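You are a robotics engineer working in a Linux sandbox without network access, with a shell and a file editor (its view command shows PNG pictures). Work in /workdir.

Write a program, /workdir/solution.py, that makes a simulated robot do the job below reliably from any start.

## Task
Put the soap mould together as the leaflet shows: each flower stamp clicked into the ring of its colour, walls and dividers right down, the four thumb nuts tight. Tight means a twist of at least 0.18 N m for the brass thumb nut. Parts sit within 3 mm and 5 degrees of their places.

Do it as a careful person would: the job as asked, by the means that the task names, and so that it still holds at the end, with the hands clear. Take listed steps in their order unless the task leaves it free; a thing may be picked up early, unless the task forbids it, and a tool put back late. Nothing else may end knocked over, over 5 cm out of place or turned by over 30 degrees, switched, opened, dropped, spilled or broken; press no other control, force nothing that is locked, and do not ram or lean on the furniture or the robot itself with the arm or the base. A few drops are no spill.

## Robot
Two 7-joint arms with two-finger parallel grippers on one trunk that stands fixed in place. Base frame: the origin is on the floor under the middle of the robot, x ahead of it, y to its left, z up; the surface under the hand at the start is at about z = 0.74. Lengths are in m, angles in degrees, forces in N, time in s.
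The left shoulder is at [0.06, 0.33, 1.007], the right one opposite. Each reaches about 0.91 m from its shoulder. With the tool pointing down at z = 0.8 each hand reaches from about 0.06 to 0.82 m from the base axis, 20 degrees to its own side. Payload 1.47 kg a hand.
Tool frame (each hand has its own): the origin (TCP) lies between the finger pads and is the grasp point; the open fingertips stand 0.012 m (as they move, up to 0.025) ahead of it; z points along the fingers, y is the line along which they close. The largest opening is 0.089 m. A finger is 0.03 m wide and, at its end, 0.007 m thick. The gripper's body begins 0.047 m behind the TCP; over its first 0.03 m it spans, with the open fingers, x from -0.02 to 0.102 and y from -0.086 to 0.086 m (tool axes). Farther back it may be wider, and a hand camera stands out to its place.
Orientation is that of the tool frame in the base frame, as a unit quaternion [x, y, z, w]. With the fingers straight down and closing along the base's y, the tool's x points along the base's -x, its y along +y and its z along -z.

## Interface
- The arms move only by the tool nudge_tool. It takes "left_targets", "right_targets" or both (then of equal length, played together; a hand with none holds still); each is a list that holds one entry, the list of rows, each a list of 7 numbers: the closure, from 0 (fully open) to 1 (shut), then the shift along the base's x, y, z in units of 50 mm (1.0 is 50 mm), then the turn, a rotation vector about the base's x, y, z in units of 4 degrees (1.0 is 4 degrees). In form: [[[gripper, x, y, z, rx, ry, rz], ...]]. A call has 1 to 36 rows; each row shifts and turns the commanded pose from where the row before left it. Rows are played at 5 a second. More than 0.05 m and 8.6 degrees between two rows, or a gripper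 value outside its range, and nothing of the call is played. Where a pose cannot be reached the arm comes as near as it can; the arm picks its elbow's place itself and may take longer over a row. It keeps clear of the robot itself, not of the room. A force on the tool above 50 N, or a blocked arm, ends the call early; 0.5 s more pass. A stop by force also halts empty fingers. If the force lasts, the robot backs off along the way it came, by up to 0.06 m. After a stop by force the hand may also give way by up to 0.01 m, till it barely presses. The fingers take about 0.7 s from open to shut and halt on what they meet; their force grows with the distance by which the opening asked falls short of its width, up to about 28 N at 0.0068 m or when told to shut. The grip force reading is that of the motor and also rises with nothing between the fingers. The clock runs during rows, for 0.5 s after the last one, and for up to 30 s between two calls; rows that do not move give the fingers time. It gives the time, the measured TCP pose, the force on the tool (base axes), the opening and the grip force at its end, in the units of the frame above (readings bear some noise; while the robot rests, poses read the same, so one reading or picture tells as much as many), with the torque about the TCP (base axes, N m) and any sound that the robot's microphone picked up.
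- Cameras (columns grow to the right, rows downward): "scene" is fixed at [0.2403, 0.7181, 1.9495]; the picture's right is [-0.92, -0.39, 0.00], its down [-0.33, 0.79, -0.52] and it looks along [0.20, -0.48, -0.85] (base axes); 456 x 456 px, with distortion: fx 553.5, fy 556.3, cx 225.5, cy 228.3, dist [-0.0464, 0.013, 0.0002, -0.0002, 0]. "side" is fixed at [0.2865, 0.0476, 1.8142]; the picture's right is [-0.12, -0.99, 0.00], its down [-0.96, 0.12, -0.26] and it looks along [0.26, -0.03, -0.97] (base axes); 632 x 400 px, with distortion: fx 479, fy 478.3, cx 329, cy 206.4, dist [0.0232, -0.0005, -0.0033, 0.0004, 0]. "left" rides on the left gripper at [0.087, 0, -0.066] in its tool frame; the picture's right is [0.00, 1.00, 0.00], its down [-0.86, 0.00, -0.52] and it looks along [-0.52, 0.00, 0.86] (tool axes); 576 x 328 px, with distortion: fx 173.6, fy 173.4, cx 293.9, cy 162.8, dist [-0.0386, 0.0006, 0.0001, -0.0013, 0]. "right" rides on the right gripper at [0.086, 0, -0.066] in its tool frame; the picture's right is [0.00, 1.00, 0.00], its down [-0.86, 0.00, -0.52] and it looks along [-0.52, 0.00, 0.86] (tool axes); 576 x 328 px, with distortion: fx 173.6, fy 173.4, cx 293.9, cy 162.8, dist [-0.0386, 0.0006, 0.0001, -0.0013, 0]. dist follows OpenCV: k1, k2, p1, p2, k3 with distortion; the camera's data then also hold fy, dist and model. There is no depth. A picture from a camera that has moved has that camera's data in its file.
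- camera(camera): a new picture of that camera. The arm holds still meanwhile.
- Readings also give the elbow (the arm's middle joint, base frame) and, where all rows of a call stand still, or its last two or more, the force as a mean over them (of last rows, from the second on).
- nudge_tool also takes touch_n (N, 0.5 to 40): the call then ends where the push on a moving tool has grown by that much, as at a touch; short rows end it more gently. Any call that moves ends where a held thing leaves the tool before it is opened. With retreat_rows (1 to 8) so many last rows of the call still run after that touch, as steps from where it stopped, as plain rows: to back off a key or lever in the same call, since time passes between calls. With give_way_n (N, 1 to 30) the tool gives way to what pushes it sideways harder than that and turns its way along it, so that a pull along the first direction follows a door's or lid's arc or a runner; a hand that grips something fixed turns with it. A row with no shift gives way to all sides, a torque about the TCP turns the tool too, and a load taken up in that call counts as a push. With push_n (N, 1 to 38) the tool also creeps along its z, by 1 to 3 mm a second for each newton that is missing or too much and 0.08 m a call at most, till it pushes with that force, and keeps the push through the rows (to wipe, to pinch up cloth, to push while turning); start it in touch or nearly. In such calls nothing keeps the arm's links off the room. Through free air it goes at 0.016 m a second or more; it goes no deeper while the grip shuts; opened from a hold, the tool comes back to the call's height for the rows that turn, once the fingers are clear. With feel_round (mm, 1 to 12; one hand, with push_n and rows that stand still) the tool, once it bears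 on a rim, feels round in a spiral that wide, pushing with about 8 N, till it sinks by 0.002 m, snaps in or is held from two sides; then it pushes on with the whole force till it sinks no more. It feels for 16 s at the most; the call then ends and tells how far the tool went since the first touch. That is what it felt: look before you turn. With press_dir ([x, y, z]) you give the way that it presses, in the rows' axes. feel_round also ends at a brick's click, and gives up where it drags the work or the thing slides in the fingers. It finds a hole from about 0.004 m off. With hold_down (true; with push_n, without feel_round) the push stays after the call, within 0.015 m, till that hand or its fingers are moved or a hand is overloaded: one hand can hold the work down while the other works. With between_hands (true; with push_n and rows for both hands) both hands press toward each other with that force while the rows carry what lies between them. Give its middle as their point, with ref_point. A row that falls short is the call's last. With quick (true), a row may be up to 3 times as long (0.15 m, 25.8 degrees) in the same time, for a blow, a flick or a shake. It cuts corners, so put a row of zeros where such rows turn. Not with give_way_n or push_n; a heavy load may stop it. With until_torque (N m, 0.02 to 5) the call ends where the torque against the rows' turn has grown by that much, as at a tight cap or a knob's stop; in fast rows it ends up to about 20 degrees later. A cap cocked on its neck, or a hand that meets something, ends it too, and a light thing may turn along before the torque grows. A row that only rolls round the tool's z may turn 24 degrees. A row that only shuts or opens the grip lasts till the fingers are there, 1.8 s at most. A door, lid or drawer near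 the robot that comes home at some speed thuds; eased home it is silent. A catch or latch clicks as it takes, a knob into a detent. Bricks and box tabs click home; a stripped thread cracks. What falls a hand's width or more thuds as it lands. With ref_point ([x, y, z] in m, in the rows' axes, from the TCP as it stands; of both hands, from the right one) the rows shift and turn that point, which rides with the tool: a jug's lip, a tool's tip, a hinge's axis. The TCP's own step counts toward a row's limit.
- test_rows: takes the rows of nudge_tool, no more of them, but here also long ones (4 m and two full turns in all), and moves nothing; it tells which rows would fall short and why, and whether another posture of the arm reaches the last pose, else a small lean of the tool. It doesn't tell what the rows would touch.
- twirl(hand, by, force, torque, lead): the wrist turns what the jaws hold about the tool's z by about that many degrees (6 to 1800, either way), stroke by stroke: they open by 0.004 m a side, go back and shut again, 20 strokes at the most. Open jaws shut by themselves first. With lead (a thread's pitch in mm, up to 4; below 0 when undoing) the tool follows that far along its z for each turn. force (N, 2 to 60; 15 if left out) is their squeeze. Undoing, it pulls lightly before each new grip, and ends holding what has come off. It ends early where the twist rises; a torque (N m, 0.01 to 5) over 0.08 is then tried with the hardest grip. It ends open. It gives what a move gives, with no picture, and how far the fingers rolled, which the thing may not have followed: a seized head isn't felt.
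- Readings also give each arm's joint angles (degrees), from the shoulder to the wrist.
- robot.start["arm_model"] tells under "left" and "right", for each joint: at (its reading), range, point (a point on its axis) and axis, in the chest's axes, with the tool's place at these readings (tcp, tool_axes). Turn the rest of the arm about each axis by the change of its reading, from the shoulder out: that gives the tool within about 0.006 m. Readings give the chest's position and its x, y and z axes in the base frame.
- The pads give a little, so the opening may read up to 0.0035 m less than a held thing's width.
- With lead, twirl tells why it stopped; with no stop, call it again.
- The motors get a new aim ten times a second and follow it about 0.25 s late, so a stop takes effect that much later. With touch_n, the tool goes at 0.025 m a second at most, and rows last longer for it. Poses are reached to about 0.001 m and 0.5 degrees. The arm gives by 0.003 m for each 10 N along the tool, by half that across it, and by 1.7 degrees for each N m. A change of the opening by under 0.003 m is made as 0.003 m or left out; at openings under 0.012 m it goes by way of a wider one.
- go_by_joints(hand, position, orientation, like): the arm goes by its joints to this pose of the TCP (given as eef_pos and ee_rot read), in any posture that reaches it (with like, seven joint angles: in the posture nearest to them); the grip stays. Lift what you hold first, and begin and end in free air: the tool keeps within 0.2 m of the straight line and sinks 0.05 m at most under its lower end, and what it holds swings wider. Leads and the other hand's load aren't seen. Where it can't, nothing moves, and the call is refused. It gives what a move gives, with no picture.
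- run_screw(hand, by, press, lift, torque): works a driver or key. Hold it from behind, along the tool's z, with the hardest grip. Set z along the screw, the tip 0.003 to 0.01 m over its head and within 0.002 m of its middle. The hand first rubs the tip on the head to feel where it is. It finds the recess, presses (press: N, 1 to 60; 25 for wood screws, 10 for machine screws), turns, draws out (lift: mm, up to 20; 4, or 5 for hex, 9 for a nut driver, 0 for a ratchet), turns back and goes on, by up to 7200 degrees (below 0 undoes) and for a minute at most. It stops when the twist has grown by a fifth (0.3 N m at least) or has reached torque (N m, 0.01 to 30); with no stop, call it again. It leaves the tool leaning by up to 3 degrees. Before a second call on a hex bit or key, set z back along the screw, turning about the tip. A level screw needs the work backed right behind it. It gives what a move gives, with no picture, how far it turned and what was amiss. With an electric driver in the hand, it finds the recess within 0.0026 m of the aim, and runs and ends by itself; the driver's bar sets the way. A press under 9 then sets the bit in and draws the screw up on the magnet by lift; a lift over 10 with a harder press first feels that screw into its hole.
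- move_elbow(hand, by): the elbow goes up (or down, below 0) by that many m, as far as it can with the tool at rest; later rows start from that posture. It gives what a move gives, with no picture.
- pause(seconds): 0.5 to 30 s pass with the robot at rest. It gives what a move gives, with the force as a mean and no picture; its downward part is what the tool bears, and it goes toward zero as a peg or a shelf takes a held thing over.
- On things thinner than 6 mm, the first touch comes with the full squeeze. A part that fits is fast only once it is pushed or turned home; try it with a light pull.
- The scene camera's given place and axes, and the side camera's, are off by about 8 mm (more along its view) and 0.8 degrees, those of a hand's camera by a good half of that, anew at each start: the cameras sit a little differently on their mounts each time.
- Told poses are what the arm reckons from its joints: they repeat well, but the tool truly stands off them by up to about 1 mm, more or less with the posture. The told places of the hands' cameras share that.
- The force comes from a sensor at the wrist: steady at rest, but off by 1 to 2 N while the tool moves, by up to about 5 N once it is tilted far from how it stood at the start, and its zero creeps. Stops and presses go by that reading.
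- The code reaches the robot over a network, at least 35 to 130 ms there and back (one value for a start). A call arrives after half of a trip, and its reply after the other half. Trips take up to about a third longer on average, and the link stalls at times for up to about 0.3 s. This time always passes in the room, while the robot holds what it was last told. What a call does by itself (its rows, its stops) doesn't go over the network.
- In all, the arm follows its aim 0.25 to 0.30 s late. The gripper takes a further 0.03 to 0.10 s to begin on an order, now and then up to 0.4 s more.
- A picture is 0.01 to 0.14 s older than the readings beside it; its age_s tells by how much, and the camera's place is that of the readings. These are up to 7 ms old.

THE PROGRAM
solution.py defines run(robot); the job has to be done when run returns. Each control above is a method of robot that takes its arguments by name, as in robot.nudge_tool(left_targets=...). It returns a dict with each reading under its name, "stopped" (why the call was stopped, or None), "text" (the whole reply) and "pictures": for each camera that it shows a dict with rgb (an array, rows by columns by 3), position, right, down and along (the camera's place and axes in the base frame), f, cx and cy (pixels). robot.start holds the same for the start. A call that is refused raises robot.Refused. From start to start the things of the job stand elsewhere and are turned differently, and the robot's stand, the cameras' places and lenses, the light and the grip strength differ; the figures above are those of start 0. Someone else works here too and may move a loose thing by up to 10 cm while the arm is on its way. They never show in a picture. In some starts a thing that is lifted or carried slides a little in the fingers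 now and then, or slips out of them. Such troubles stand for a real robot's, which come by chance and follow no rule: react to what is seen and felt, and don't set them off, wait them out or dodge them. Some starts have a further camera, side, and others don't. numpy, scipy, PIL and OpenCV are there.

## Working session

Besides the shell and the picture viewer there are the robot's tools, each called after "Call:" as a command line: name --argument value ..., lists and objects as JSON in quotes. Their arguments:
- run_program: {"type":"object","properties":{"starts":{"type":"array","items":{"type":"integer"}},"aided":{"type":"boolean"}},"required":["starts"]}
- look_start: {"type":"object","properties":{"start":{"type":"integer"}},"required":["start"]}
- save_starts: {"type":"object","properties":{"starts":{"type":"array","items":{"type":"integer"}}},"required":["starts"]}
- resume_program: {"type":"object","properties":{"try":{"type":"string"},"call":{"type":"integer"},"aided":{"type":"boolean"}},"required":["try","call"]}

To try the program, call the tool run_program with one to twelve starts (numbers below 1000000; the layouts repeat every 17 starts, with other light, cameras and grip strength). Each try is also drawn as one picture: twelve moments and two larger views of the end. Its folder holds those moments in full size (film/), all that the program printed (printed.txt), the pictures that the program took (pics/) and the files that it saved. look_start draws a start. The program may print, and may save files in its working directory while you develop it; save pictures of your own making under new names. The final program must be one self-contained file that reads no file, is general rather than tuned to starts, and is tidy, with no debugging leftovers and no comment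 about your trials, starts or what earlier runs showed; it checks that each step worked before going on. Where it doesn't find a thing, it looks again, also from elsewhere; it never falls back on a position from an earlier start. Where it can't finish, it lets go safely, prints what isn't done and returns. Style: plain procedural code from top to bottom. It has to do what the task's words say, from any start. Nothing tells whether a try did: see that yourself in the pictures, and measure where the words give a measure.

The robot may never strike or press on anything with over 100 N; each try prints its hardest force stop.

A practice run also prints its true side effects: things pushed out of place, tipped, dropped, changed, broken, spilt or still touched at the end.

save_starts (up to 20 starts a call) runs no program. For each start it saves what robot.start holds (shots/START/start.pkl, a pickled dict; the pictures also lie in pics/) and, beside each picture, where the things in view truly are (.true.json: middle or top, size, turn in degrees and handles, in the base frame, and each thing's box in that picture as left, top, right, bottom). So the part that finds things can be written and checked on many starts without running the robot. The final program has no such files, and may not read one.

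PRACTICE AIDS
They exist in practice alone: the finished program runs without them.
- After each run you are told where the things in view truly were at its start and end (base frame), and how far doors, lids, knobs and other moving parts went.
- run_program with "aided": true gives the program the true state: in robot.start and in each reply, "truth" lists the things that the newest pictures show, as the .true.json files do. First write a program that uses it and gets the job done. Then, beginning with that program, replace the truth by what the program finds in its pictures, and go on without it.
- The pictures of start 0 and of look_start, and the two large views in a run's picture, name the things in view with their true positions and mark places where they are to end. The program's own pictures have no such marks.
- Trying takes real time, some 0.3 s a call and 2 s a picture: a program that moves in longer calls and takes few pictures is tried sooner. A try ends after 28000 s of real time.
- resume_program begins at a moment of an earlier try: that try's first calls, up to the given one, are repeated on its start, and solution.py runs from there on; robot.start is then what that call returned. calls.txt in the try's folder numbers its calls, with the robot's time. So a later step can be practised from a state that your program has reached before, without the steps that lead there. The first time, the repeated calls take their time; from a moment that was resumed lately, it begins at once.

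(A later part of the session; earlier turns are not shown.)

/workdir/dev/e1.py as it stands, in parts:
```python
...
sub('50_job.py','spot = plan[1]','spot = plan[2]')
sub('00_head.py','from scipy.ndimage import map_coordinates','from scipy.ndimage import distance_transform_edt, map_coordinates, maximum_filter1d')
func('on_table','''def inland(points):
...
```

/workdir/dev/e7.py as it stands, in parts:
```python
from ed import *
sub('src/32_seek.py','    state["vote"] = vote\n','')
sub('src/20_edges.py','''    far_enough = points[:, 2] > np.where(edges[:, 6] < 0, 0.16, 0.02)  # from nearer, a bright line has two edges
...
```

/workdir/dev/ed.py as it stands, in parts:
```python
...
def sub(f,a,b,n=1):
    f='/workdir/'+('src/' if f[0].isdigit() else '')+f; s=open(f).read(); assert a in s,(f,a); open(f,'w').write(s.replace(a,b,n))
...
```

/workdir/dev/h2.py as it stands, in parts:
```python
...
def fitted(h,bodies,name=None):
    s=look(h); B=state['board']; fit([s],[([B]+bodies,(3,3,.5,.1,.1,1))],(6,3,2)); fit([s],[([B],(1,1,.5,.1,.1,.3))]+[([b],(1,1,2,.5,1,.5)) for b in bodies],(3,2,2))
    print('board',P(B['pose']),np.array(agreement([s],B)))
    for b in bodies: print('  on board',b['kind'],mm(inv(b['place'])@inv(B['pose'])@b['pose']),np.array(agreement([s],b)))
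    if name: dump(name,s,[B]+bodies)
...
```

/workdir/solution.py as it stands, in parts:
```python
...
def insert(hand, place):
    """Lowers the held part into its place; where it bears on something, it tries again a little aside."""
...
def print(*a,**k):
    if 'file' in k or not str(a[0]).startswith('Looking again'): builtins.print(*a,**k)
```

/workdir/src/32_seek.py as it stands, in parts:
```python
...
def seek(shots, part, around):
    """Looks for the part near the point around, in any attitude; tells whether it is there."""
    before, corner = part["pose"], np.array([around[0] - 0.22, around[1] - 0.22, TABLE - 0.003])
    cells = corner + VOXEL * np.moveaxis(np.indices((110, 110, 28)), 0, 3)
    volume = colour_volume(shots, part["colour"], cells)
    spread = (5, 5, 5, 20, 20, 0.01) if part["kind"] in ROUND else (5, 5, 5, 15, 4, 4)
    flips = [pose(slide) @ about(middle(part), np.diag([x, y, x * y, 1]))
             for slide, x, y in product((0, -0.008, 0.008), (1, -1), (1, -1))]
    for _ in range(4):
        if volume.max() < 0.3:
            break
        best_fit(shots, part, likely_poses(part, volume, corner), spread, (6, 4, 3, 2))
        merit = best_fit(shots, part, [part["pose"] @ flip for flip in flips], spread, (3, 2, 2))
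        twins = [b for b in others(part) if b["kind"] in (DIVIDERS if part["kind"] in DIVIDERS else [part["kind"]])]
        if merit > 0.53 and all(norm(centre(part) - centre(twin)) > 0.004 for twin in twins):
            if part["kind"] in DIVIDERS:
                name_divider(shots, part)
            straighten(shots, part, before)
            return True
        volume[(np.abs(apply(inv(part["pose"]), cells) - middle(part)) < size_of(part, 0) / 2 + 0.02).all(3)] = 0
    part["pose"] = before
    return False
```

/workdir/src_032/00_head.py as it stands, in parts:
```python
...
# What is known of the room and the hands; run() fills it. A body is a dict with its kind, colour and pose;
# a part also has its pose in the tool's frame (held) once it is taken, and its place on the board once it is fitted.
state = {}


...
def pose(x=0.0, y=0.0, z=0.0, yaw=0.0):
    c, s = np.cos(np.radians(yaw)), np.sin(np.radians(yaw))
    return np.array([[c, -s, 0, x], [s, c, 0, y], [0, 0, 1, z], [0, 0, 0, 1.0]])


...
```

```bash
cd /workdir; python3 - <<'E'
import sys; sys.path.insert(0,'dev')
from ed import *
sub('32_seek.py','    flips = [pose(slide)','    alike = [pose(slide)')
sub('32_seek.py','[part["pose"] @ flip for flip in flips]','[part["pose"] @ change for change in alike]')
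sub('00_head.py','''# a part also has its pose in the tool's frame (held) once it is taken, and its place on the board once it is fitted.
''','''# a part also has its pose in the tool's frame (held) once it is taken, and its place on the board once it is fitted.
# A divider's longness tells how much more it looks like the long one than like a cross one.
''')
E
diff <(cat src_030/*.py) <(cat src/*.py) | grep '^>' ; dev/build.sh; awk 'length>120' solution.py; python3 -m pyflakes solution.py 2>&1 | head; wc solution.py; grep -nE "open\(|pickle|truth|import (os|sys|time)" solution.py; python3 -c "
print([s%17 for s in (240,241,246,247,248,250,254,245,252,243,34017,119008)])"
```

```text
> # A divider's longness tells how much more it looks like the long one than like a cross one.
>         apart, parallel = ((uv[b] - uv[a]) * normal[a]).sum(1), np.abs((normal[a] * normal[b]).sum(1)) > 0.9
>         close = rivals & parallel & (0.3 < abs(apart)) & (abs(apart) < (1.8 if body["kind"] == "nut" else 3))
>         # Of the two edges at a divider's end, the outer one is kept all the same.
>         end = (np.abs(edges[:, 0] * edges[:, 5]) > 0.08) & (body["kind"] in DIVIDERS)
>         a_outer = apart * ((project(shot, [centre(body)]) - uv[a]) * normal[a]).sum(1) > 0
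>         i = np.setdiff1d(i, np.r_[a[close & ~(end[a] & a_outer)], b[close & ~(end[b] & ~a_outer)]])
>     """Fits a loose part as it lies, an upright one either way round; tells how well the pictures agree.
> 
>     A divider's thin ends are easily missed and it may lean, which pictures from several sides can tell.
>     """
>     kind, T, upright, results = part["kind"], part["pose"], quarters(part) == 0, []
>     starts, spread = [T], [5, 5, 0.3, 0.01, 0.01, 0.01 if upright and kind in ROUND else 3]
>     if upright and kind in ONE_WAY:
>         starts.append(T @ about(middle(part), pose(yaw=180)))
>     if upright and kind in DIVIDERS and len(shots) > 2:
>         starts, spread[3] = [T @ pose(0.007 * k) for k in range(-2, 3)], 3
>     for start in starts:
>         fit(shots, [([part], pose(*start[:3, 3], attitude(start)[0]), spread)], reaches)
>     """How clearly the long kind's notches (first row) and the cross kind's show, as posed and upside down."""
>     found, near = [], others(divider)
>     for (places, up), shift in product(NOTCHES.values(), np.linspace(-0.004, 0.004, 5)):
>         points = [(x + shift + aside, 0, WALL / 2 + edge * z) for edge in (up, -up) for aside in (0, -0.006, 0.006)
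>                   for x in places for z in np.linspace(0.006, WALL / 2, 6)]
>         colours = np.array([colours_at(shot, apply(divider["pose"], points), near) for shot in shots])
>         colours = colours.reshape(len(shots), 2, 3, -1, 3)
>         contrast = norm(colours[:, :, 1:] - colours[:, :, :1], axis=4).min(2)
>         found.append(np.nansum(contrast, (0, 2)) / (np.isfinite(contrast).sum((0, 2)) + 3))
>     return np.reshape(found, (2, -1, 2)).max(1)
> 
> 
> def name_divider(shots, divider):
>     """Judges this divider by its notches; of all that are still to be fitted, the likeliest counts as the long one."""
>     divider["longness"] = np.subtract(*notches_show(shots, divider).max(1))
>     parts = sorted((p for p in loose() + state["lost"] if p["kind"] in DIVIDERS), key=lambda p: p.get("longness", 4))
>     for part, kind in zip(parts, sorted(p["kind"] for p in parts)):
>         part["kind"] = kind
>     """Tells the long divider from the others, and puts the rack under them if all three are there."""
>     (dividers + lost)[0]["kind"] = "long divider"
>     for part in dividers:
>         name_divider(nearest(shots, part["pose"]), part)
>     for part in dividers:
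>         measure(nearest(shots, part["pose"]), part)
>     """Whether a divider's notches or a stamp's dark hole show on the other side than its pose says."""
>     if part["kind"] in DIVIDERS:
>         return notches_show(shots, part)[DIVIDERS.index(part["kind"])].argmax() == 1
>     for shot in shots if part["kind"] == "stamp" else ():
>         rings = [circle(0, 0, STAMP * (origin[2] > 0), radius, 12)[:, :3] for radius in (0.002, 0.009)]
>         inner, outer = (colours_at(shot, apply(part["pose"], ring), near).mean() + 1 for ring in rings)
>         vote += (origin[2] / norm(origin)) ** 3 * np.nan_to_num(np.clip(0.73 - inner / outer, -0.1, 0.1))
>     alike = [pose(slide) @ about(middle(part), np.diag([x, y, x * y, 1]))
>              for slide, x, y in product((0, -0.008, 0.008), (1, -1), (1, -1))]
>         merit = best_fit(shots, part, [part["pose"] @ change for change in alike], spread, (3, 2, 2))
>         twins = [b for b in others(part) if b["kind"] in (DIVIDERS if part["kind"] in DIVIDERS else [part["kind"]])]
>             if part["kind"] in DIVIDERS:
>                 name_divider(shots, part)
>             part.pop("longness", None)
>     if spot[2, 2] < 0.98 or spot[2, 3] > TABLE + RACK + 0.003:
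python3.13: No module named pyflakes
 1849 11646 88209 solution.py
[2, 3, 8, 9, 10, 12, 16, 7, 14, 5, 0, 8]
```

Call:
run_program --starts '[240,241,246,247,248,250,254,245,252,243,34017,119015]'

```text
start 240: the program ran to its end; ended at 1758 s after 764 calls; force stops 0; side effects: none; picture: runs/033_start240/film.png
truly, at the start (base frame, m): soap mould board middle [0.608, 0.022, 0.783], turned -97.0 degrees; long side wall middle [0.357, 0.264, 0.762], turned -90.0 degrees; blue end wall middle [0.586, -0.149, 0.762], turned 6.0 degrees; wooden clamp bar middle [0.513, -0.396, 0.746], turned -65.0 degrees; long side wall middle [0.407, 0.27, 0.762], turned -92.0 degrees; blue end wall middle [0.603, -0.271, 0.762], turned 158.0 degrees; wooden clamp bar middle [0.601, -0.551, 0.746], turned -118.0 degrees; long divider with two notches middle [0.568, 0.303, 0.77], turned -114.0 degrees; cross divider with one notch middle [0.621, 0.279, 0.77], turned -114.0 degrees; cross divider with one notch middle [0.674, 0.255, 0.77], turned -114.0 degrees; orange flower stamp middle [0.297, -0.128, 0.747], turned 150.0 degrees; orange flower stamp middle [0.35, -0.363, 0.747], turned -66.0 degrees; purple flower stamp middle [0.394, -0.138, 0.747], turned -67.0 degrees; purple flower stamp middle [0.482, -0.28, 0.747], turned -82.0 degrees; green flower stamp middle [0.288, -0.312, 0.747], turned 56.0 degrees; green flower stamp middle [0.391, -0.209, 0.747], turned -106.0 degrees
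truly, at the end (base frame, m): soap mould board middle [0.569, 0.022, 0.783], turned -96.0 degrees; long side wall middle [0.482, 0.032, 0.782], turned -96.0 degrees; blue end wall middle [0.559, -0.064, 0.782], turned -6.0 degrees; wooden clamp bar middle [0.58, 0.124, 0.811], turned 84.0 degrees; long side wall middle [0.656, 0.012, 0.782], turned 84.0 degrees; blue end wall middle [0.579, 0.109, 0.782], turned 174.0 degrees; wooden clamp bar middle [0.558, -0.079, 0.811], turned -96.0 degrees; long divider with two notches middle [0.569, 0.022, 0.782], turned -96.0 degrees; cross divider with one notch middle [0.573, 0.049, 0.783], turned -6.0 degrees; cross divider with one notch middle [0.567, -0.005, 0.783], turned -6.0 degrees; orange flower stamp middle [0.615, 0.073, 0.767], turned 143.0 degrees; orange flower stamp middle [0.535, 0.082, 0.767], turned -72.0 degrees; purple flower stamp middle [0.608, 0.018, 0.767], turned -74.0 degrees; purple flower stamp middle [0.529, 0.027, 0.767], turned -88.0 degrees; green flower stamp middle [0.523, -0.028, 0.767], turned 51.0 degrees; green flower stamp middle [0.602, -0.037, 0.767], turned -111.0 degrees
Looking again: the nut is not where it was.
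The mould is assembled.

start 241: the program ran to its end; ended at 1815 s after 826 calls; force stops 0; side effects: none; picture: runs/033_start241/film.png
truly, at the start (base frame, m): soap mould board middle [0.692, -0.034, 0.783], turned 81.0 degrees; long side wall middle [0.497, 0.208, 0.762], turned -101.0 degrees; blue end wall middle [0.701, -0.24, 0.762], turned 162.0 degrees; wooden clamp bar middle [0.581, -0.555, 0.746], turned -104.0 degrees; long side wall middle [0.583, 0.265, 0.762], turned -104.0 degrees; blue end wall middle [0.655, -0.359, 0.762], turned 45.0 degrees; wooden clamp bar middle [0.671, -0.464, 0.746], turned -94.0 degrees; long divider with two notches middle [0.677, 0.215, 0.77], turned -75.0 degrees; cross divider with one notch middle [0.733, 0.23, 0.77], turned -75.0 degrees; cross divider with one notch middle [0.79, 0.244, 0.77], turned -75.0 degrees; orange flower stamp middle [0.494, -0.15, 0.747], turned -119.0 degrees; orange flower stamp middle [0.557, -0.346, 0.747], turned -112.0 degrees; purple flower stamp middle [0.461, -0.323, 0.747], turned 163.0 degrees; purple flower stamp middle [0.578, -0.212, 0.747], turned -53.0 degrees; green flower stamp middle [0.462, -0.385, 0.747], turned -97.0 degrees; green flower stamp middle [0.507, -0.215, 0.747], turned 3.0 degrees
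truly, at the end (base frame, m): soap mould board middle [0.573, -0.005, 0.783], turned 80.0 degrees; long side wall middle [0.487, 0.009, 0.782], turned -100.0 degrees; blue end wall middle [0.588, 0.081, 0.782], turned 171.0 degrees; wooden clamp bar middle [0.556, -0.106, 0.811], turned -100.0 degrees; long side wall middle [0.66, -0.019, 0.782], turned 80.0 degrees; blue end wall middle [0.559, -0.09, 0.782], turned -9.0 degrees; wooden clamp bar middle [0.59, 0.096, 0.811], turned 81.0 degrees; long divider with two notches middle [0.574, -0.005, 0.782], turned -100.0 degrees; cross divider with one notch middle [0.57, -0.032, 0.783], turned -9.0 degrees; cross divider with one notch middle [0.579, 0.022, 0.783], turned 170.0 degrees; orange flower stamp middle [0.525, -0.052, 0.767], turned -114.0 degrees; orange flower stamp middle [0.603, -0.066, 0.767], turned -107.0 degrees; purple flower stamp middle [0.534, 0.002, 0.767], turned 169.0 degrees; purple flower stamp middle [0.613, -0.012, 0.767], turned -1.0 degrees; green flower stamp middle [0.543, 0.056, 0.767], turned -91.0 degrees; green flower stamp middle [0.622, 0.043, 0.767], turned -22.0 degrees
The mould is assembled.

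start 246: the program ran to its end; ended at 2574 s after 993 calls; force stops 0; side effects: none; picture: runs/033_start246/film.png
truly, at the start (base frame, m): soap mould board middle [0.679, 0.062, 0.783], turned -175.0 degrees; long side wall middle [0.48, 0.306, 0.762], turned -83.0 degrees; blue end wall middle [0.721, -0.106, 0.762], turned -8.0 degrees; wooden clamp bar middle [0.767, -0.244, 0.746], turned -89.0 degrees; long side wall middle [0.541, 0.406, 0.762], turned 92.0 degrees; blue end wall middle [0.789, -0.17, 0.762], turned 15.0 degrees; wooden clamp bar middle [0.843, -0.354, 0.746], turned -102.0 degrees; long divider with two notches middle [0.646, 0.273, 0.77], turned -77.0 degrees; cross divider with one notch middle [0.703, 0.286, 0.77], turned -77.0 degrees; cross divider with one notch middle [0.759, 0.298, 0.77], turned -77.0 degrees; orange flower stamp middle [0.474, -0.16, 0.747], turned -11.0 degrees; orange flower stamp middle [0.566, -0.371, 0.747], turned 130.0 degrees; purple flower stamp middle [0.479, -0.27, 0.747], turned -151.0 degrees; purple flower stamp middle [0.502, -0.052, 0.747], turned -121.0 degrees; green flower stamp middle [0.497, -0.342, 0.747], turned 19.0 degrees; green flower stamp middle [0.551, -0.246, 0.747], turned 119.0 degrees
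truly, at the end (base frame, m): soap mould board middle [0.542, 0.035, 0.783], turned -173.0 degrees; long side wall middle [0.552, -0.052, 0.782], turned 6.0 degrees; blue end wall middle [0.456, 0.026, 0.782], turned -84.0 degrees; wooden clamp bar middle [0.644, 0.047, 0.811], turned 6.0 degrees; long side wall middle [0.533, 0.122, 0.782], turned -174.0 degrees; blue end wall middle [0.629, 0.045, 0.782], turned 96.0 degrees; wooden clamp bar middle [0.44, 0.024, 0.811], turned -174.0 degrees; long divider with two notches middle [0.542, 0.035, 0.782], turned 6.0 degrees; cross divider with one notch middle [0.515, 0.032, 0.783], turned -84.0 degrees; cross divider with one notch middle [0.57, 0.037, 0.783], turned -84.0 degrees; orange flower stamp middle [0.592, 0.081, 0.767], turned -7.0 degrees; orange flower stamp middle [0.602, 0.001, 0.767], turned 136.0 degrees; purple flower stamp middle [0.547, -0.005, 0.767], turned 156.0 degrees; purple flower stamp middle [0.538, 0.075, 0.767], turned -69.0 degrees; green flower stamp middle [0.492, -0.011, 0.767], turned 25.0 degrees; green flower stamp middle [0.483, 0.068, 0.767], turned 125.0 degrees
Looking again: the stamp is not where it was.
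Looking again: the nut did not come tight (None).
Looking again: the nut does not sit right.
Looking again: the nut did not come tight (the grip shut on nothing).
The mould is assembled.

start 247: the program ran to its end; ended at 1881 s after 820 calls; force stops 0; side effects: none; picture: runs/033_start247/film.png
truly, at the start (base frame, m): soap mould board middle [0.648, 0.005, 0.783], turned -163.0 degrees; long side wall middle [0.429, 0.329, 0.762], turned -76.0 degrees; blue end wall middle [0.723, -0.21, 0.762], turned 3.0 degrees; wooden clamp bar middle [0.656, -0.328, 0.746], turned -83.0 degrees; long side wall middle [0.527, 0.328, 0.762], turned -75.0 degrees; blue end wall middle [0.637, -0.265, 0.762], turned -4.0 degrees; wooden clamp bar middle [0.603, -0.485, 0.746], turned -155.0 degrees; long divider with two notches middle [0.637, 0.267, 0.77], turned -77.0 degrees; cross divider with one notch middle [0.693, 0.28, 0.77], turned -77.0 degrees; cross divider with one notch middle [0.75, 0.292, 0.77], turned -77.0 degrees; orange flower stamp middle [0.435, -0.089, 0.747], turned 74.0 degrees; orange flower stamp middle [0.486, -0.347, 0.747], turned 17.0 degrees; purple flower stamp middle [0.418, -0.236, 0.747], turned -122.0 degrees; purple flower stamp middle [0.433, -0.172, 0.747], turned 23.0 degrees; green flower stamp middle [0.472, -0.408, 0.747], turned -131.0 degrees; green flower stamp middle [0.55, -0.206, 0.747], turned -70.0 degrees
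truly, at the end (base frame, m): soap mould board middle [0.567, -0.026, 0.783], turned -163.0 degrees; long side wall middle [0.542, 0.058, 0.782], turned -163.0 degrees; blue end wall middle [0.651, -0.001, 0.782], turned 107.0 degrees; wooden clamp bar middle [0.666, 0.004, 0.811], turned 17.0 degrees; long side wall middle [0.592, -0.11, 0.782], turned 16.0 degrees; blue end wall middle [0.484, -0.051, 0.782], turned -73.0 degrees; wooden clamp bar middle [0.468, -0.054, 0.811], turned -164.0 degrees; long divider with two notches middle [0.567, -0.026, 0.782], turned -163.0 degrees; cross divider with one notch middle [0.541, -0.034, 0.783], turned -73.0 degrees; cross divider with one notch middle [0.594, -0.018, 0.783], turned -74.0 degrees; orange flower stamp middle [0.608, 0.028, 0.767], turned 76.0 degrees; orange flower stamp middle [0.631, -0.048, 0.767], turned 19.0 degrees; purple flower stamp middle [0.578, -0.064, 0.767], turned -119.0 degrees; purple flower stamp middle [0.556, 0.013, 0.767], turned 10.0 degrees; green flower stamp middle [0.526, -0.08, 0.767], turned -148.0 degrees; green flower stamp middle [0.503, -0.003, 0.767], turned -116.0 degrees
The mould is assembled.

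start 248: the program ran to its end; ended at 1856 s after 812 calls; force stops 0; side effects: none; picture: runs/033_start248/film.png
truly, at the start (base frame, m): soap mould board middle [0.636, 0.097, 0.783], turned -114.0 degrees; long side wall middle [0.413, 0.462, 0.762], turned -92.0 degrees; blue end wall middle [0.634, -0.09, 0.762], turned 0.0 degrees; wooden clamp bar middle [0.665, -0.268, 0.746], turned 95.0 degrees; long side wall middle [0.479, 0.416, 0.762], turned -93.0 degrees; blue end wall middle [0.657, -0.169, 0.762], turned 19.0 degrees; wooden clamp bar middle [0.712, -0.4, 0.746], turned 74.0 degrees; long divider with two notches middle [0.54, 0.392, 0.77], turned -83.0 degrees; cross divider with one notch middle [0.597, 0.399, 0.77], turned -83.0 degrees; cross divider with one notch middle [0.655, 0.407, 0.77], turned -83.0 degrees; orange flower stamp middle [0.408, -0.103, 0.747], turned -177.0 degrees; orange flower stamp middle [0.517, -0.268, 0.747], turned -124.0 degrees; purple flower stamp middle [0.417, -0.168, 0.747], turned -93.0 degrees; purple flower stamp middle [0.487, -0.1, 0.747], turned -91.0 degrees; green flower stamp middle [0.374, -0.234, 0.747], turned 14.0 degrees; green flower stamp middle [0.517, -0.173, 0.747], turned 55.0 degrees
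truly, at the end (base frame, m): soap mould board middle [0.54, 0.098, 0.783], turned -112.0 degrees; long side wall middle [0.459, 0.131, 0.782], turned -112.0 degrees; blue end wall middle [0.573, 0.179, 0.782], turned 158.0 degrees; wooden clamp bar middle [0.501, 0.003, 0.811], turned -112.0 degrees; long side wall middle [0.621, 0.065, 0.782], turned 68.0 degrees; blue end wall middle [0.507, 0.018, 0.782], turned -22.0 degrees; wooden clamp bar middle [0.579, 0.193, 0.811], turned 68.0 degrees; long divider with two notches middle [0.54, 0.098, 0.782], turned -112.0 degrees; cross divider with one notch middle [0.53, 0.073, 0.783], turned -22.0 degrees; cross divider with one notch middle [0.551, 0.123, 0.783], turned -22.0 degrees; orange flower stamp middle [0.597, 0.134, 0.767], turned 176.0 degrees; orange flower stamp middle [0.523, 0.164, 0.767], turned -85.0 degrees; purple flower stamp middle [0.502, 0.113, 0.767], turned -99.0 degrees; purple flower stamp middle [0.577, 0.083, 0.767], turned -98.0 degrees; green flower stamp middle [0.482, 0.062, 0.767], turned 7.0 degrees; green flower stamp middle [0.556, 0.032, 0.767], turned 79.0 degrees
Looking again: the stamp is not where it was.
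The mould is assembled.

start 250: the program ran to its end; ended at 2003 s after 843 calls; force stops 0; side effects: none; picture: runs/033_start250/film.png
truly, at the start (base frame, m): soap mould board middle [0.603, -0.024, 0.783], turned 20.0 degrees; long side wall middle [0.396, 0.293, 0.762], turned 90.0 degrees; blue end wall middle [0.664, -0.211, 0.762], turned 10.0 degrees; wooden clamp bar middle [0.59, -0.341, 0.746], turned -93.0 degrees; long side wall middle [0.338, 0.233, 0.762], turned -93.0 degrees; blue end wall middle [0.586, -0.279, 0.762], turned 9.0 degrees; wooden clamp bar middle [0.587, -0.423, 0.746], turned -89.0 degrees; long divider with two notches middle [0.567, 0.255, 0.77], turned -66.0 degrees; cross divider with one notch middle [0.62, 0.278, 0.77], turned -66.0 degrees; cross divider with one notch middle [0.673, 0.301, 0.77], turned -66.0 degrees; orange flower stamp middle [0.364, -0.163, 0.747], turned -98.0 degrees; orange flower stamp middle [0.426, -0.359, 0.747], turned -84.0 degrees; purple flower stamp middle [0.363, -0.238, 0.747], turned -104.0 degrees; purple flower stamp middle [0.539, -0.218, 0.747], turned -66.0 degrees; green flower stamp middle [0.347, -0.329, 0.747], turned -94.0 degrees; green flower stamp middle [0.441, -0.206, 0.747], turned -25.0 degrees
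truly, at the end (base frame, m): soap mould board middle [0.564, -0.025, 0.783], turned 19.0 degrees; long side wall middle [0.592, -0.108, 0.782], turned 19.0 degrees; blue end wall middle [0.647, 0.004, 0.782], turned 109.0 degrees; wooden clamp bar middle [0.662, 0.009, 0.811], turned 19.0 degrees; long side wall middle [0.536, 0.058, 0.782], turned -161.0 degrees; blue end wall middle [0.482, -0.053, 0.782], turned -71.0 degrees; wooden clamp bar middle [0.466, -0.058, 0.811], turned -161.0 degrees; long divider with two notches middle [0.564, -0.025, 0.782], turned 19.0 degrees; cross divider with one notch middle [0.59, -0.016, 0.783], turned -71.0 degrees; cross divider with one notch middle [0.538, -0.034, 0.783], turned -71.0 degrees; orange flower stamp middle [0.499, -0.004, 0.767], turned -93.0 degrees; orange flower stamp middle [0.524, -0.08, 0.767], turned -81.0 degrees; purple flower stamp middle [0.551, 0.013, 0.767], turned -101.0 degrees; purple flower stamp middle [0.576, -0.062, 0.767], turned -17.0 degrees; green flower stamp middle [0.629, -0.045, 0.767], turned -91.0 degrees; green flower stamp middle [0.603, 0.031, 0.767], turned -21.0 degrees
Looking again: the left arm did not get to its place (stopped in row 7 (left hand): the held thing left the tool; the commanded pose is now the measured one).
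Looking again: the left arm did not get to its place (stopped in row 9 (left hand): the held thing left the tool; the commanded pose is now the measured one).
Looking again: the right arm did not get to its place (stopped in row 23 (right hand): the held thing left the tool; the commanded pose is now the measured one).
The mould is assembled.

start 254: the program ran to its end; ended at 1915 s after 888 calls; force stops 0; side effects: none; picture: runs/033_start254/film.png
truly, at the start (base frame, m): soap mould board middle [0.735, 0.109, 0.783], turned 174.0 degrees; long side wall middle [0.465, 0.439, 0.762], turned -64.0 degrees; blue end wall middle [0.718, -0.076, 0.762], turned 17.0 degrees; wooden clamp bar middle [0.87, -0.231, 0.746], turned 102.0 degrees; long side wall middle [0.553, 0.403, 0.762], turned 94.0 degrees; blue end wall middle [0.786, -0.148, 0.762], turned 9.0 degrees; wooden clamp bar middle [0.796, -0.373, 0.746], turned -113.0 degrees; long divider with two notches middle [0.636, 0.461, 0.77], turned -106.0 degrees; cross divider with one notch middle [0.692, 0.446, 0.77], turned -106.0 degrees; cross divider with one notch middle [0.747, 0.43, 0.77], turned -106.0 degrees; orange flower stamp middle [0.49, -0.078, 0.747], turned -84.0 degrees; orange flower stamp middle [0.666, -0.271, 0.747], turned -126.0 degrees; purple flower stamp middle [0.595, -0.25, 0.747], turned -86.0 degrees; purple flower stamp middle [0.525, -0.017, 0.747], turned -5.0 degrees; green flower stamp middle [0.522, -0.236, 0.747], turned -149.0 degrees; green flower stamp middle [0.64, -0.179, 0.747], turned 129.0 degrees
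truly, at the end (base frame, m): soap mould board middle [0.557, 0.062, 0.783], turned 175.0 degrees; long side wall middle [0.55, -0.025, 0.782], turned -5.0 degrees; blue end wall middle [0.644, 0.055, 0.782], turned 85.0 degrees; wooden clamp bar middle [0.659, 0.053, 0.811], turned -5.0 degrees; long side wall middle [0.565, 0.149, 0.782], turned 175.0 degrees; blue end wall middle [0.471, 0.069, 0.782], turned -95.0 degrees; wooden clamp bar middle [0.455, 0.07, 0.811], turned 175.0 degrees; long divider with two notches middle [0.557, 0.062, 0.782], turned 175.0 degrees; cross divider with one notch middle [0.53, 0.064, 0.782], turned -95.0 degrees; cross divider with one notch middle [0.585, 0.06, 0.782], turned -95.0 degrees; orange flower stamp middle [0.615, 0.097, 0.767], turned -148.0 degrees; orange flower stamp middle [0.608, 0.017, 0.767], turned -131.0 degrees; purple flower stamp middle [0.554, 0.022, 0.767], turned -90.0 degrees; purple flower stamp middle [0.56, 0.102, 0.767], turned -10.0 degrees; green flower stamp middle [0.499, 0.027, 0.767], turned -155.0 degrees; green flower stamp middle [0.505, 0.106, 0.767], turned 124.0 degrees
The mould is assembled.

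start 245: the program ran to its end; ended at 1899 s after 860 calls; force stops 0; side effects: none; picture: runs/033_start245/film.png
truly, at the start (base frame, m): soap mould board middle [0.709, 0.049, 0.783], turned -94.0 degrees; long side wall middle [0.495, 0.4, 0.762], turned -98.0 degrees; blue end wall middle [0.73, -0.133, 0.762], turned 7.0 degrees; wooden clamp bar middle [0.699, -0.272, 0.746], turned -78.0 degrees; long side wall middle [0.556, 0.31, 0.762], turned -87.0 degrees; blue end wall middle [0.807, -0.2, 0.762], turned 6.0 degrees; wooden clamp bar middle [0.715, -0.424, 0.746], turned -74.0 degrees; long divider with two notches middle [0.661, 0.297, 0.77], turned -83.0 degrees; cross divider with one notch middle [0.719, 0.304, 0.77], turned -83.0 degrees; cross divider with one notch middle [0.776, 0.31, 0.77], turned -83.0 degrees; orange flower stamp middle [0.515, -0.033, 0.747], turned -120.0 degrees; orange flower stamp middle [0.525, -0.345, 0.747], turned 53.0 degrees; purple flower stamp middle [0.516, -0.099, 0.747], turned -83.0 degrees; purple flower stamp middle [0.597, -0.131, 0.747], turned -132.0 degrees; green flower stamp middle [0.484, -0.215, 0.747], turned -113.0 degrees; green flower stamp middle [0.557, -0.201, 0.747], turned -77.0 degrees
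truly, at the end (base frame, m): soap mould board middle [0.559, 0.038, 0.783], turned -94.0 degrees; long side wall middle [0.471, 0.043, 0.782], turned -94.0 degrees; blue end wall middle [0.554, -0.049, 0.782], turned -3.0 degrees; wooden clamp bar middle [0.565, 0.14, 0.811], turned 86.0 degrees; long side wall middle [0.646, 0.033, 0.782], turned 87.0 degrees; blue end wall middle [0.563, 0.125, 0.782], turned 177.0 degrees; wooden clamp bar middle [0.553, -0.065, 0.811], turned -94.0 degrees; long divider with two notches middle [0.559, 0.038, 0.782], turned -93.0 degrees; cross divider with one notch middle [0.557, 0.011, 0.783], turned -3.0 degrees; cross divider with one notch middle [0.56, 0.066, 0.783], turned 177.0 degrees; orange flower stamp middle [0.602, 0.091, 0.767], turned -125.0 degrees; orange flower stamp middle [0.522, 0.096, 0.767], turned 49.0 degrees; purple flower stamp middle [0.599, 0.036, 0.767], turned -87.0 degrees; purple flower stamp middle [0.519, 0.041, 0.767], turned -151.0 degrees; green flower stamp middle [0.515, -0.014, 0.767], turned -116.0 degrees; green flower stamp middle [0.595, -0.019, 0.767], turned -35.0 degrees
The mould is assembled.

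start 252: the program ran to its end; ended at 2222 s after 939 calls; force stops 0; side effects: none; picture: runs/033_start252/film.png
truly, at the start (base frame, m): soap mould board middle [0.709, -0.039, 0.783], turned -87.0 degrees; long side wall middle [0.465, 0.2, 0.762], turned -95.0 degrees; blue end wall middle [0.741, -0.267, 0.762], turned -7.0 degrees; wooden clamp bar middle [0.766, -0.404, 0.746], turned -89.0 degrees; long side wall middle [0.537, 0.241, 0.762], turned -96.0 degrees; blue end wall middle [0.743, -0.21, 0.762], turned 5.0 degrees; wooden clamp bar middle [0.749, -0.55, 0.746], turned 108.0 degrees; long divider with two notches middle [0.646, 0.274, 0.77], turned -84.0 degrees; cross divider with one notch middle [0.704, 0.28, 0.77], turned -84.0 degrees; cross divider with one notch middle [0.762, 0.286, 0.77], turned -84.0 degrees; orange flower stamp middle [0.496, -0.125, 0.747], turned -87.0 degrees; orange flower stamp middle [0.616, -0.301, 0.747], turned -82.0 degrees; purple flower stamp middle [0.458, -0.349, 0.747], turned -106.0 degrees; purple flower stamp middle [0.488, -0.247, 0.747], turned -119.0 degrees; green flower stamp middle [0.518, -0.402, 0.747], turned -126.0 degrees; green flower stamp middle [0.579, -0.23, 0.747], turned -98.0 degrees
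truly, at the end (base frame, m): soap mould board middle [0.539, -0.067, 0.783], turned -87.0 degrees; long side wall middle [0.451, -0.071, 0.782], turned -87.0 degrees; blue end wall middle [0.543, -0.154, 0.782], turned 3.0 degrees; wooden clamp bar middle [0.544, -0.169, 0.811], turned -87.0 degrees; long side wall middle [0.627, -0.063, 0.782], turned 93.0 degrees; blue end wall middle [0.535, 0.02, 0.782], turned -177.0 degrees; wooden clamp bar middle [0.534, 0.037, 0.811], turned 93.0 degrees; long divider with two notches middle [0.539, -0.067, 0.782], turned -87.0 degrees; cross divider with one notch middle [0.54, -0.095, 0.783], turned 3.0 degrees; cross divider with one notch middle [0.537, -0.04, 0.783], turned 2.0 degrees; orange flower stamp middle [0.496, -0.014, 0.767], turned -83.0 degrees; orange flower stamp middle [0.576, -0.01, 0.767], turned -79.0 degrees; purple flower stamp middle [0.499, -0.069, 0.767], turned -104.0 degrees; purple flower stamp middle [0.579, -0.065, 0.767], turned -116.0 degrees; green flower stamp middle [0.501, -0.123, 0.767], turned -122.0 degrees; green flower stamp middle [0.581, -0.12, 0.767], turned -96.0 degrees
Looking again: the left arm did not get to its place (stopped in row 5 (left hand): the held thing left the tool; the commanded pose is now the measured one).
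Looking again: the left arm did not get to its place (stopped in row 18 (left hand): the held thing left the tool; the commanded pose is now the measured one).
The mould is assembled.

start 243: the program ran to its end; ended at 2157 s after 1013 calls; force stops 0; side effects: none; picture: runs/033_start243/film.png
truly, at the start (base frame, m): soap mould board middle [0.695, 0.2, 0.783], turned -91.0 degrees; long side wall middle [0.429, 0.435, 0.762], turned -81.0 degrees; blue end wall middle [0.72, 0.009, 0.762], turned -7.0 degrees; wooden clamp bar middle [0.855, -0.117, 0.746], turned -89.0 degrees; long side wall middle [0.482, 0.526, 0.762], turned -88.0 degrees; blue end wall middle [0.705, -0.042, 0.762], turned 6.0 degrees; wooden clamp bar middle [0.668, -0.321, 0.746], turned -84.0 degrees; long divider with two notches middle [0.605, 0.437, 0.77], turned -63.0 degrees; cross divider with one notch middle [0.656, 0.463, 0.77], turned -63.0 degrees; cross divider with one notch middle [0.708, 0.489, 0.77], turned -63.0 degrees; orange flower stamp middle [0.469, 0.014, 0.747], turned -73.0 degrees; orange flower stamp middle [0.667, -0.127, 0.747], turned -114.0 degrees; purple flower stamp middle [0.493, -0.059, 0.747], turned -112.0 degrees; purple flower stamp middle [0.521, 0.07, 0.747], turned -157.0 degrees; green flower stamp middle [0.475, -0.216, 0.747], turned -30.0 degrees; green flower stamp middle [0.593, -0.016, 0.747], turned -83.0 degrees
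truly, at the end (base frame, m): soap mould board middle [0.565, 0.053, 0.783], turned -90.0 degrees; long side wall middle [0.478, 0.051, 0.782], turned -90.0 degrees; blue end wall middle [0.565, 0.14, 0.782], turned -179.0 degrees; wooden clamp bar middle [0.564, 0.155, 0.811], turned 90.0 degrees; long side wall middle [0.653, 0.053, 0.782], turned 90.0 degrees; blue end wall middle [0.567, -0.034, 0.782], turned 1.0 degrees; wooden clamp bar middle [0.566, -0.05, 0.811], turned -90.0 degrees; long divider with two notches middle [0.566, 0.052, 0.782], turned -89.0 degrees; cross divider with one notch middle [0.566, 0.025, 0.783], turned 0.0 degrees; cross divider with one notch middle [0.566, 0.08, 0.783], turned 1.0 degrees; orange flower stamp middle [0.605, 0.108, 0.767], turned -73.0 degrees; orange flower stamp middle [0.525, 0.108, 0.767], turned -98.0 degrees; purple flower stamp middle [0.525, 0.053, 0.767], turned -110.0 degrees; purple flower stamp middle [0.605, 0.053, 0.767], turned -157.0 degrees; green flower stamp middle [0.526, -0.002, 0.767], turned -14.0 degrees; green flower stamp middle [0.606, -0.002, 0.767], turned -82.0 degrees
The mould is assembled.

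start 34017: the program ran to its end; ended at 2366 s after 1008 calls; force stops 0; side effects: none; picture: runs/033_start34017/film.png
truly, at the start (base frame, m): soap mould board middle [0.649, 0.034, 0.783], turned -1.0 degrees; long side wall middle [0.445, 0.236, 0.762], turned -87.0 degrees; blue end wall middle [0.702, -0.185, 0.762], turned 5.0 degrees; wooden clamp bar middle [0.755, -0.262, 0.746], turned -82.0 degrees; long side wall middle [0.553, 0.318, 0.762], turned -78.0 degrees; blue end wall middle [0.73, -0.14, 0.762], turned 9.0 degrees; wooden clamp bar middle [0.705, -0.359, 0.746], turned -83.0 degrees; long divider with two notches middle [0.662, 0.31, 0.77], turned -81.0 degrees; cross divider with one notch middle [0.72, 0.319, 0.77], turned -81.0 degrees; cross divider with one notch middle [0.777, 0.328, 0.77], turned -81.0 degrees; orange flower stamp middle [0.461, -0.087, 0.747], turned 115.0 degrees; orange flower stamp middle [0.615, -0.238, 0.747], turned -93.0 degrees; purple flower stamp middle [0.458, -0.215, 0.747], turned -57.0 degrees; purple flower stamp middle [0.604, -0.141, 0.747], turned -11.0 degrees; green flower stamp middle [0.451, -0.303, 0.747], turned -80.0 degrees; green flower stamp middle [0.537, -0.216, 0.747], turned -100.0 degrees
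truly, at the end (base frame, m): soap mould board middle [0.558, 0.015, 0.783], turned -1.0 degrees; long side wall middle [0.557, -0.072, 0.782], turned -1.0 degrees; blue end wall middle [0.471, 0.016, 0.782], turned -91.0 degrees; wooden clamp bar middle [0.661, 0.014, 0.811], turned -1.0 degrees; long side wall middle [0.56, 0.103, 0.782], turned 179.0 degrees; blue end wall middle [0.646, 0.014, 0.782], turned 89.0 degrees; wooden clamp bar middle [0.455, 0.017, 0.811], turned 179.0 degrees; long divider with two notches middle [0.559, 0.015, 0.782], turned -1.0 degrees; cross divider with one notch middle [0.532, 0.015, 0.783], turned -91.0 degrees; cross divider with one notch middle [0.586, 0.015, 0.783], turned -91.0 degrees; orange flower stamp middle [0.504, 0.056, 0.767], turned 160.0 degrees; orange flower stamp middle [0.502, -0.024, 0.767], turned -18.0 degrees; purple flower stamp middle [0.557, -0.025, 0.767], turned -56.0 degrees; purple flower stamp middle [0.559, 0.055, 0.767], turned -7.0 degrees; green flower stamp middle [0.612, -0.026, 0.767], turned -81.0 degrees; green flower stamp middle [0.614, 0.054, 0.767], turned -102.0 degrees
Looking again: the stamp is not where it was.
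Looking again: the left arm did not get to its place (stopped in row 8 (left hand): the held thing left the tool; the commanded pose is now the measured one).
Looking again: the left arm did not get to its place (stopped in row 5 (left hand): the held thing left the tool; the commanded pose is now the measured one).
Looking again: the left arm did not get to its place (stopped in row 6 (left hand): the held thing left the tool; the commanded pose is now the measured one).
The mould is assembled.

start 119015: the program ran to its end; ended at 1639 s after 718 calls; force stops 0; side effects: none; picture: runs/033_start119015/film.png
truly, at the start (base frame, m): soap mould board middle [0.6, 0.02, 0.783], turned 78.0 degrees; long side wall middle [0.378, 0.29, 0.762], turned 100.0 degrees; blue end wall middle [0.63, -0.173, 0.762], turned 4.0 degrees; wooden clamp bar middle [0.691, -0.312, 0.746], turned -87.0 degrees; long side wall middle [0.461, 0.316, 0.762], turned -80.0 degrees; blue end wall middle [0.667, -0.227, 0.762], turned 14.0 degrees; wooden clamp bar middle [0.688, -0.466, 0.746], turned -93.0 degrees; long divider with two notches middle [0.523, 0.354, 0.77], turned -74.0 degrees; cross divider with one notch middle [0.579, 0.37, 0.77], turned -74.0 degrees; cross divider with one notch middle [0.635, 0.385, 0.77], turned -74.0 degrees; orange flower stamp middle [0.406, -0.119, 0.747], turned 135.0 degrees; orange flower stamp middle [0.545, -0.31, 0.747], turned -92.0 degrees; purple flower stamp middle [0.41, -0.206, 0.747], turned 53.0 degrees; purple flower stamp middle [0.474, -0.186, 0.747], turned -75.0 degrees; green flower stamp middle [0.45, -0.312, 0.747], turned -79.0 degrees; green flower stamp middle [0.537, -0.234, 0.747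], turned 116.0 degrees
truly, at the end (base frame, m): soap mould board middle [0.571, 0.012, 0.783], turned 78.0 degrees; long side wall middle [0.657, -0.005, 0.782], turned 79.0 degrees; blue end wall middle [0.554, -0.073, 0.782], turned -11.0 degrees; wooden clamp bar middle [0.591, 0.113, 0.811], turned 78.0 degrees; long side wall middle [0.485, 0.029, 0.782], turned -102.0 degrees; blue end wall middle [0.588, 0.097, 0.782], turned 169.0 degrees; wooden clamp bar middle [0.551, -0.089, 0.811], turned -102.0 degrees; long divider with two notches middle [0.571, 0.012, 0.782], turned -101.0 degrees; cross divider with one notch middle [0.565, -0.015, 0.783], turned -11.0 degrees; cross divider with one notch middle [0.577, 0.039, 0.783], turned -11.0 degrees; orange flower stamp middle [0.521, -0.034, 0.767], turned 139.0 degrees; orange flower stamp middle [0.599, -0.05, 0.767], turned -43.0 degrees; purple flower stamp middle [0.532, 0.02, 0.767], turned 57.0 degrees; purple flower stamp middle [0.61, 0.004, 0.767], turned -71.0 degrees; green flower stamp middle [0.543, 0.074, 0.767], turned -76.0 degrees; green flower stamp middle [0.621, 0.058, 0.767], turned 74.0 degrees
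The mould is assembled.
```

```bash
cd /workdir; ls; ls runs | tail -15; ls runs/033_start246; cat runs/033_start246/printed.txt; wc -l solution.py
```

```text
__pycache__
dev
pics
runs
shots
solution.py
src
src_027
src_030
src_032
src_base
start0
032_start235
032_start236
032_start85010
033_start119015
033_start240
033_start241
033_start243
033_start245
033_start246
033_start247
033_start248
033_start250
033_start252
033_start254
033_start34017
calls.txt
film
film.png
pics
printed.txt
solution.py
Looking again: the stamp is not where it was.
Looking again: the nut did not come tight (None).
Looking again: the nut does not sit right.
Looking again: the nut did not come tight (the grip shut on nothing).
The mould is assembled.
1849 solution.py
```

```bash
cd /workdir; grep -n -i twirl runs/033_start246/calls.txt | cut -c1-400 | head -60; head -c 1200 runs/033_start246/calls.txt
```

```text
785:785 1281.9 s twirl
786:786 1342.3 s twirl
787:787 1364.9 s twirl
812:812 1473.3 s twirl
813:813 1533.1 s twirl
814:814 1557.3 s twirl
837:837 1655.9 s twirl
838:838 1716.1 s twirl
839:839 1740.5 s twirl
861:861 1836.6 s twirl
862:862 1896.8 s twirl
863:863 1957.0 s twirl
864:864 2017.4 s twirl
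865:865 2077.8 s twirl
866:866 2138.9 s twirl
900:900 2237.6 s twirl
950:950 2391.2 s twirl
986:986 2540.6 s twirl
987:987 2561.2 s twirl
1 5.1 s go_by_joints
2 10.3 s go_by_joints
3 11.4 s nudge_tool
4 14.2 s nudge_tool
5 14.3 s camera
6 18.0 s nudge_tool
7 18.1 s camera
8 22.6 s nudge_tool
9 22.7 s camera
10 26.6 s nudge_tool
11 26.7 s camera
12 29.7 s nudge_tool
13 29.8 s camera
14 35.1 s nudge_tool
15 36.2 s nudge_tool
16 39.0 s nudge_tool
17 39.1 s camera
18 42.8 s nudge_tool
19 42.9 s camera
20 47.4 s nudge_tool
21 47.5 s camera
22 51.4 s nudge_tool
23 51.5 s camera
24 54.7 s nudge_tool
25 54.8 s camera
26 57.3 s nudge_tool
27 61.8 s nudge_tool
28 61.9 s camera
29 66.3 s nudge_tool
30 66.4 s camera
31 72.7 s nudge_tool
32 72.8 s camera
33 77.3 s nudge_tool
34 77.4 s camera
35 82.9 s nudge_tool
36 84.0 s nudge_tool
37 91.0 s nudge_tool
38 92.1 s nudge_tool
39 92.2 s camera
40 96.9 s nudge_tool
41 97.0 s camera
42 103.7 s nudge_tool
43 103.8 s camera
44 108.7 s nudge_tool
45 108.8 s camera
46 126.2 s nudge_tool
47 134.1 s nudge_tool
48 135.3 s nudge_tool
49 135.4 s camera
50 138.3 s nudge_tool
51 138.4 s camera
52 139.9 s nudge_tool
53 143.2 s nudge_tool
54 144.0 s nudge_tool
55 144.9 s nudge_tool
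56 145.8 s nudge_tool
57 146.6 s nudge_tool
58 147.5 s nudge_tool
59 148.3 s nudge_tool
60 149.2 s nudge_tool
61 150.
```

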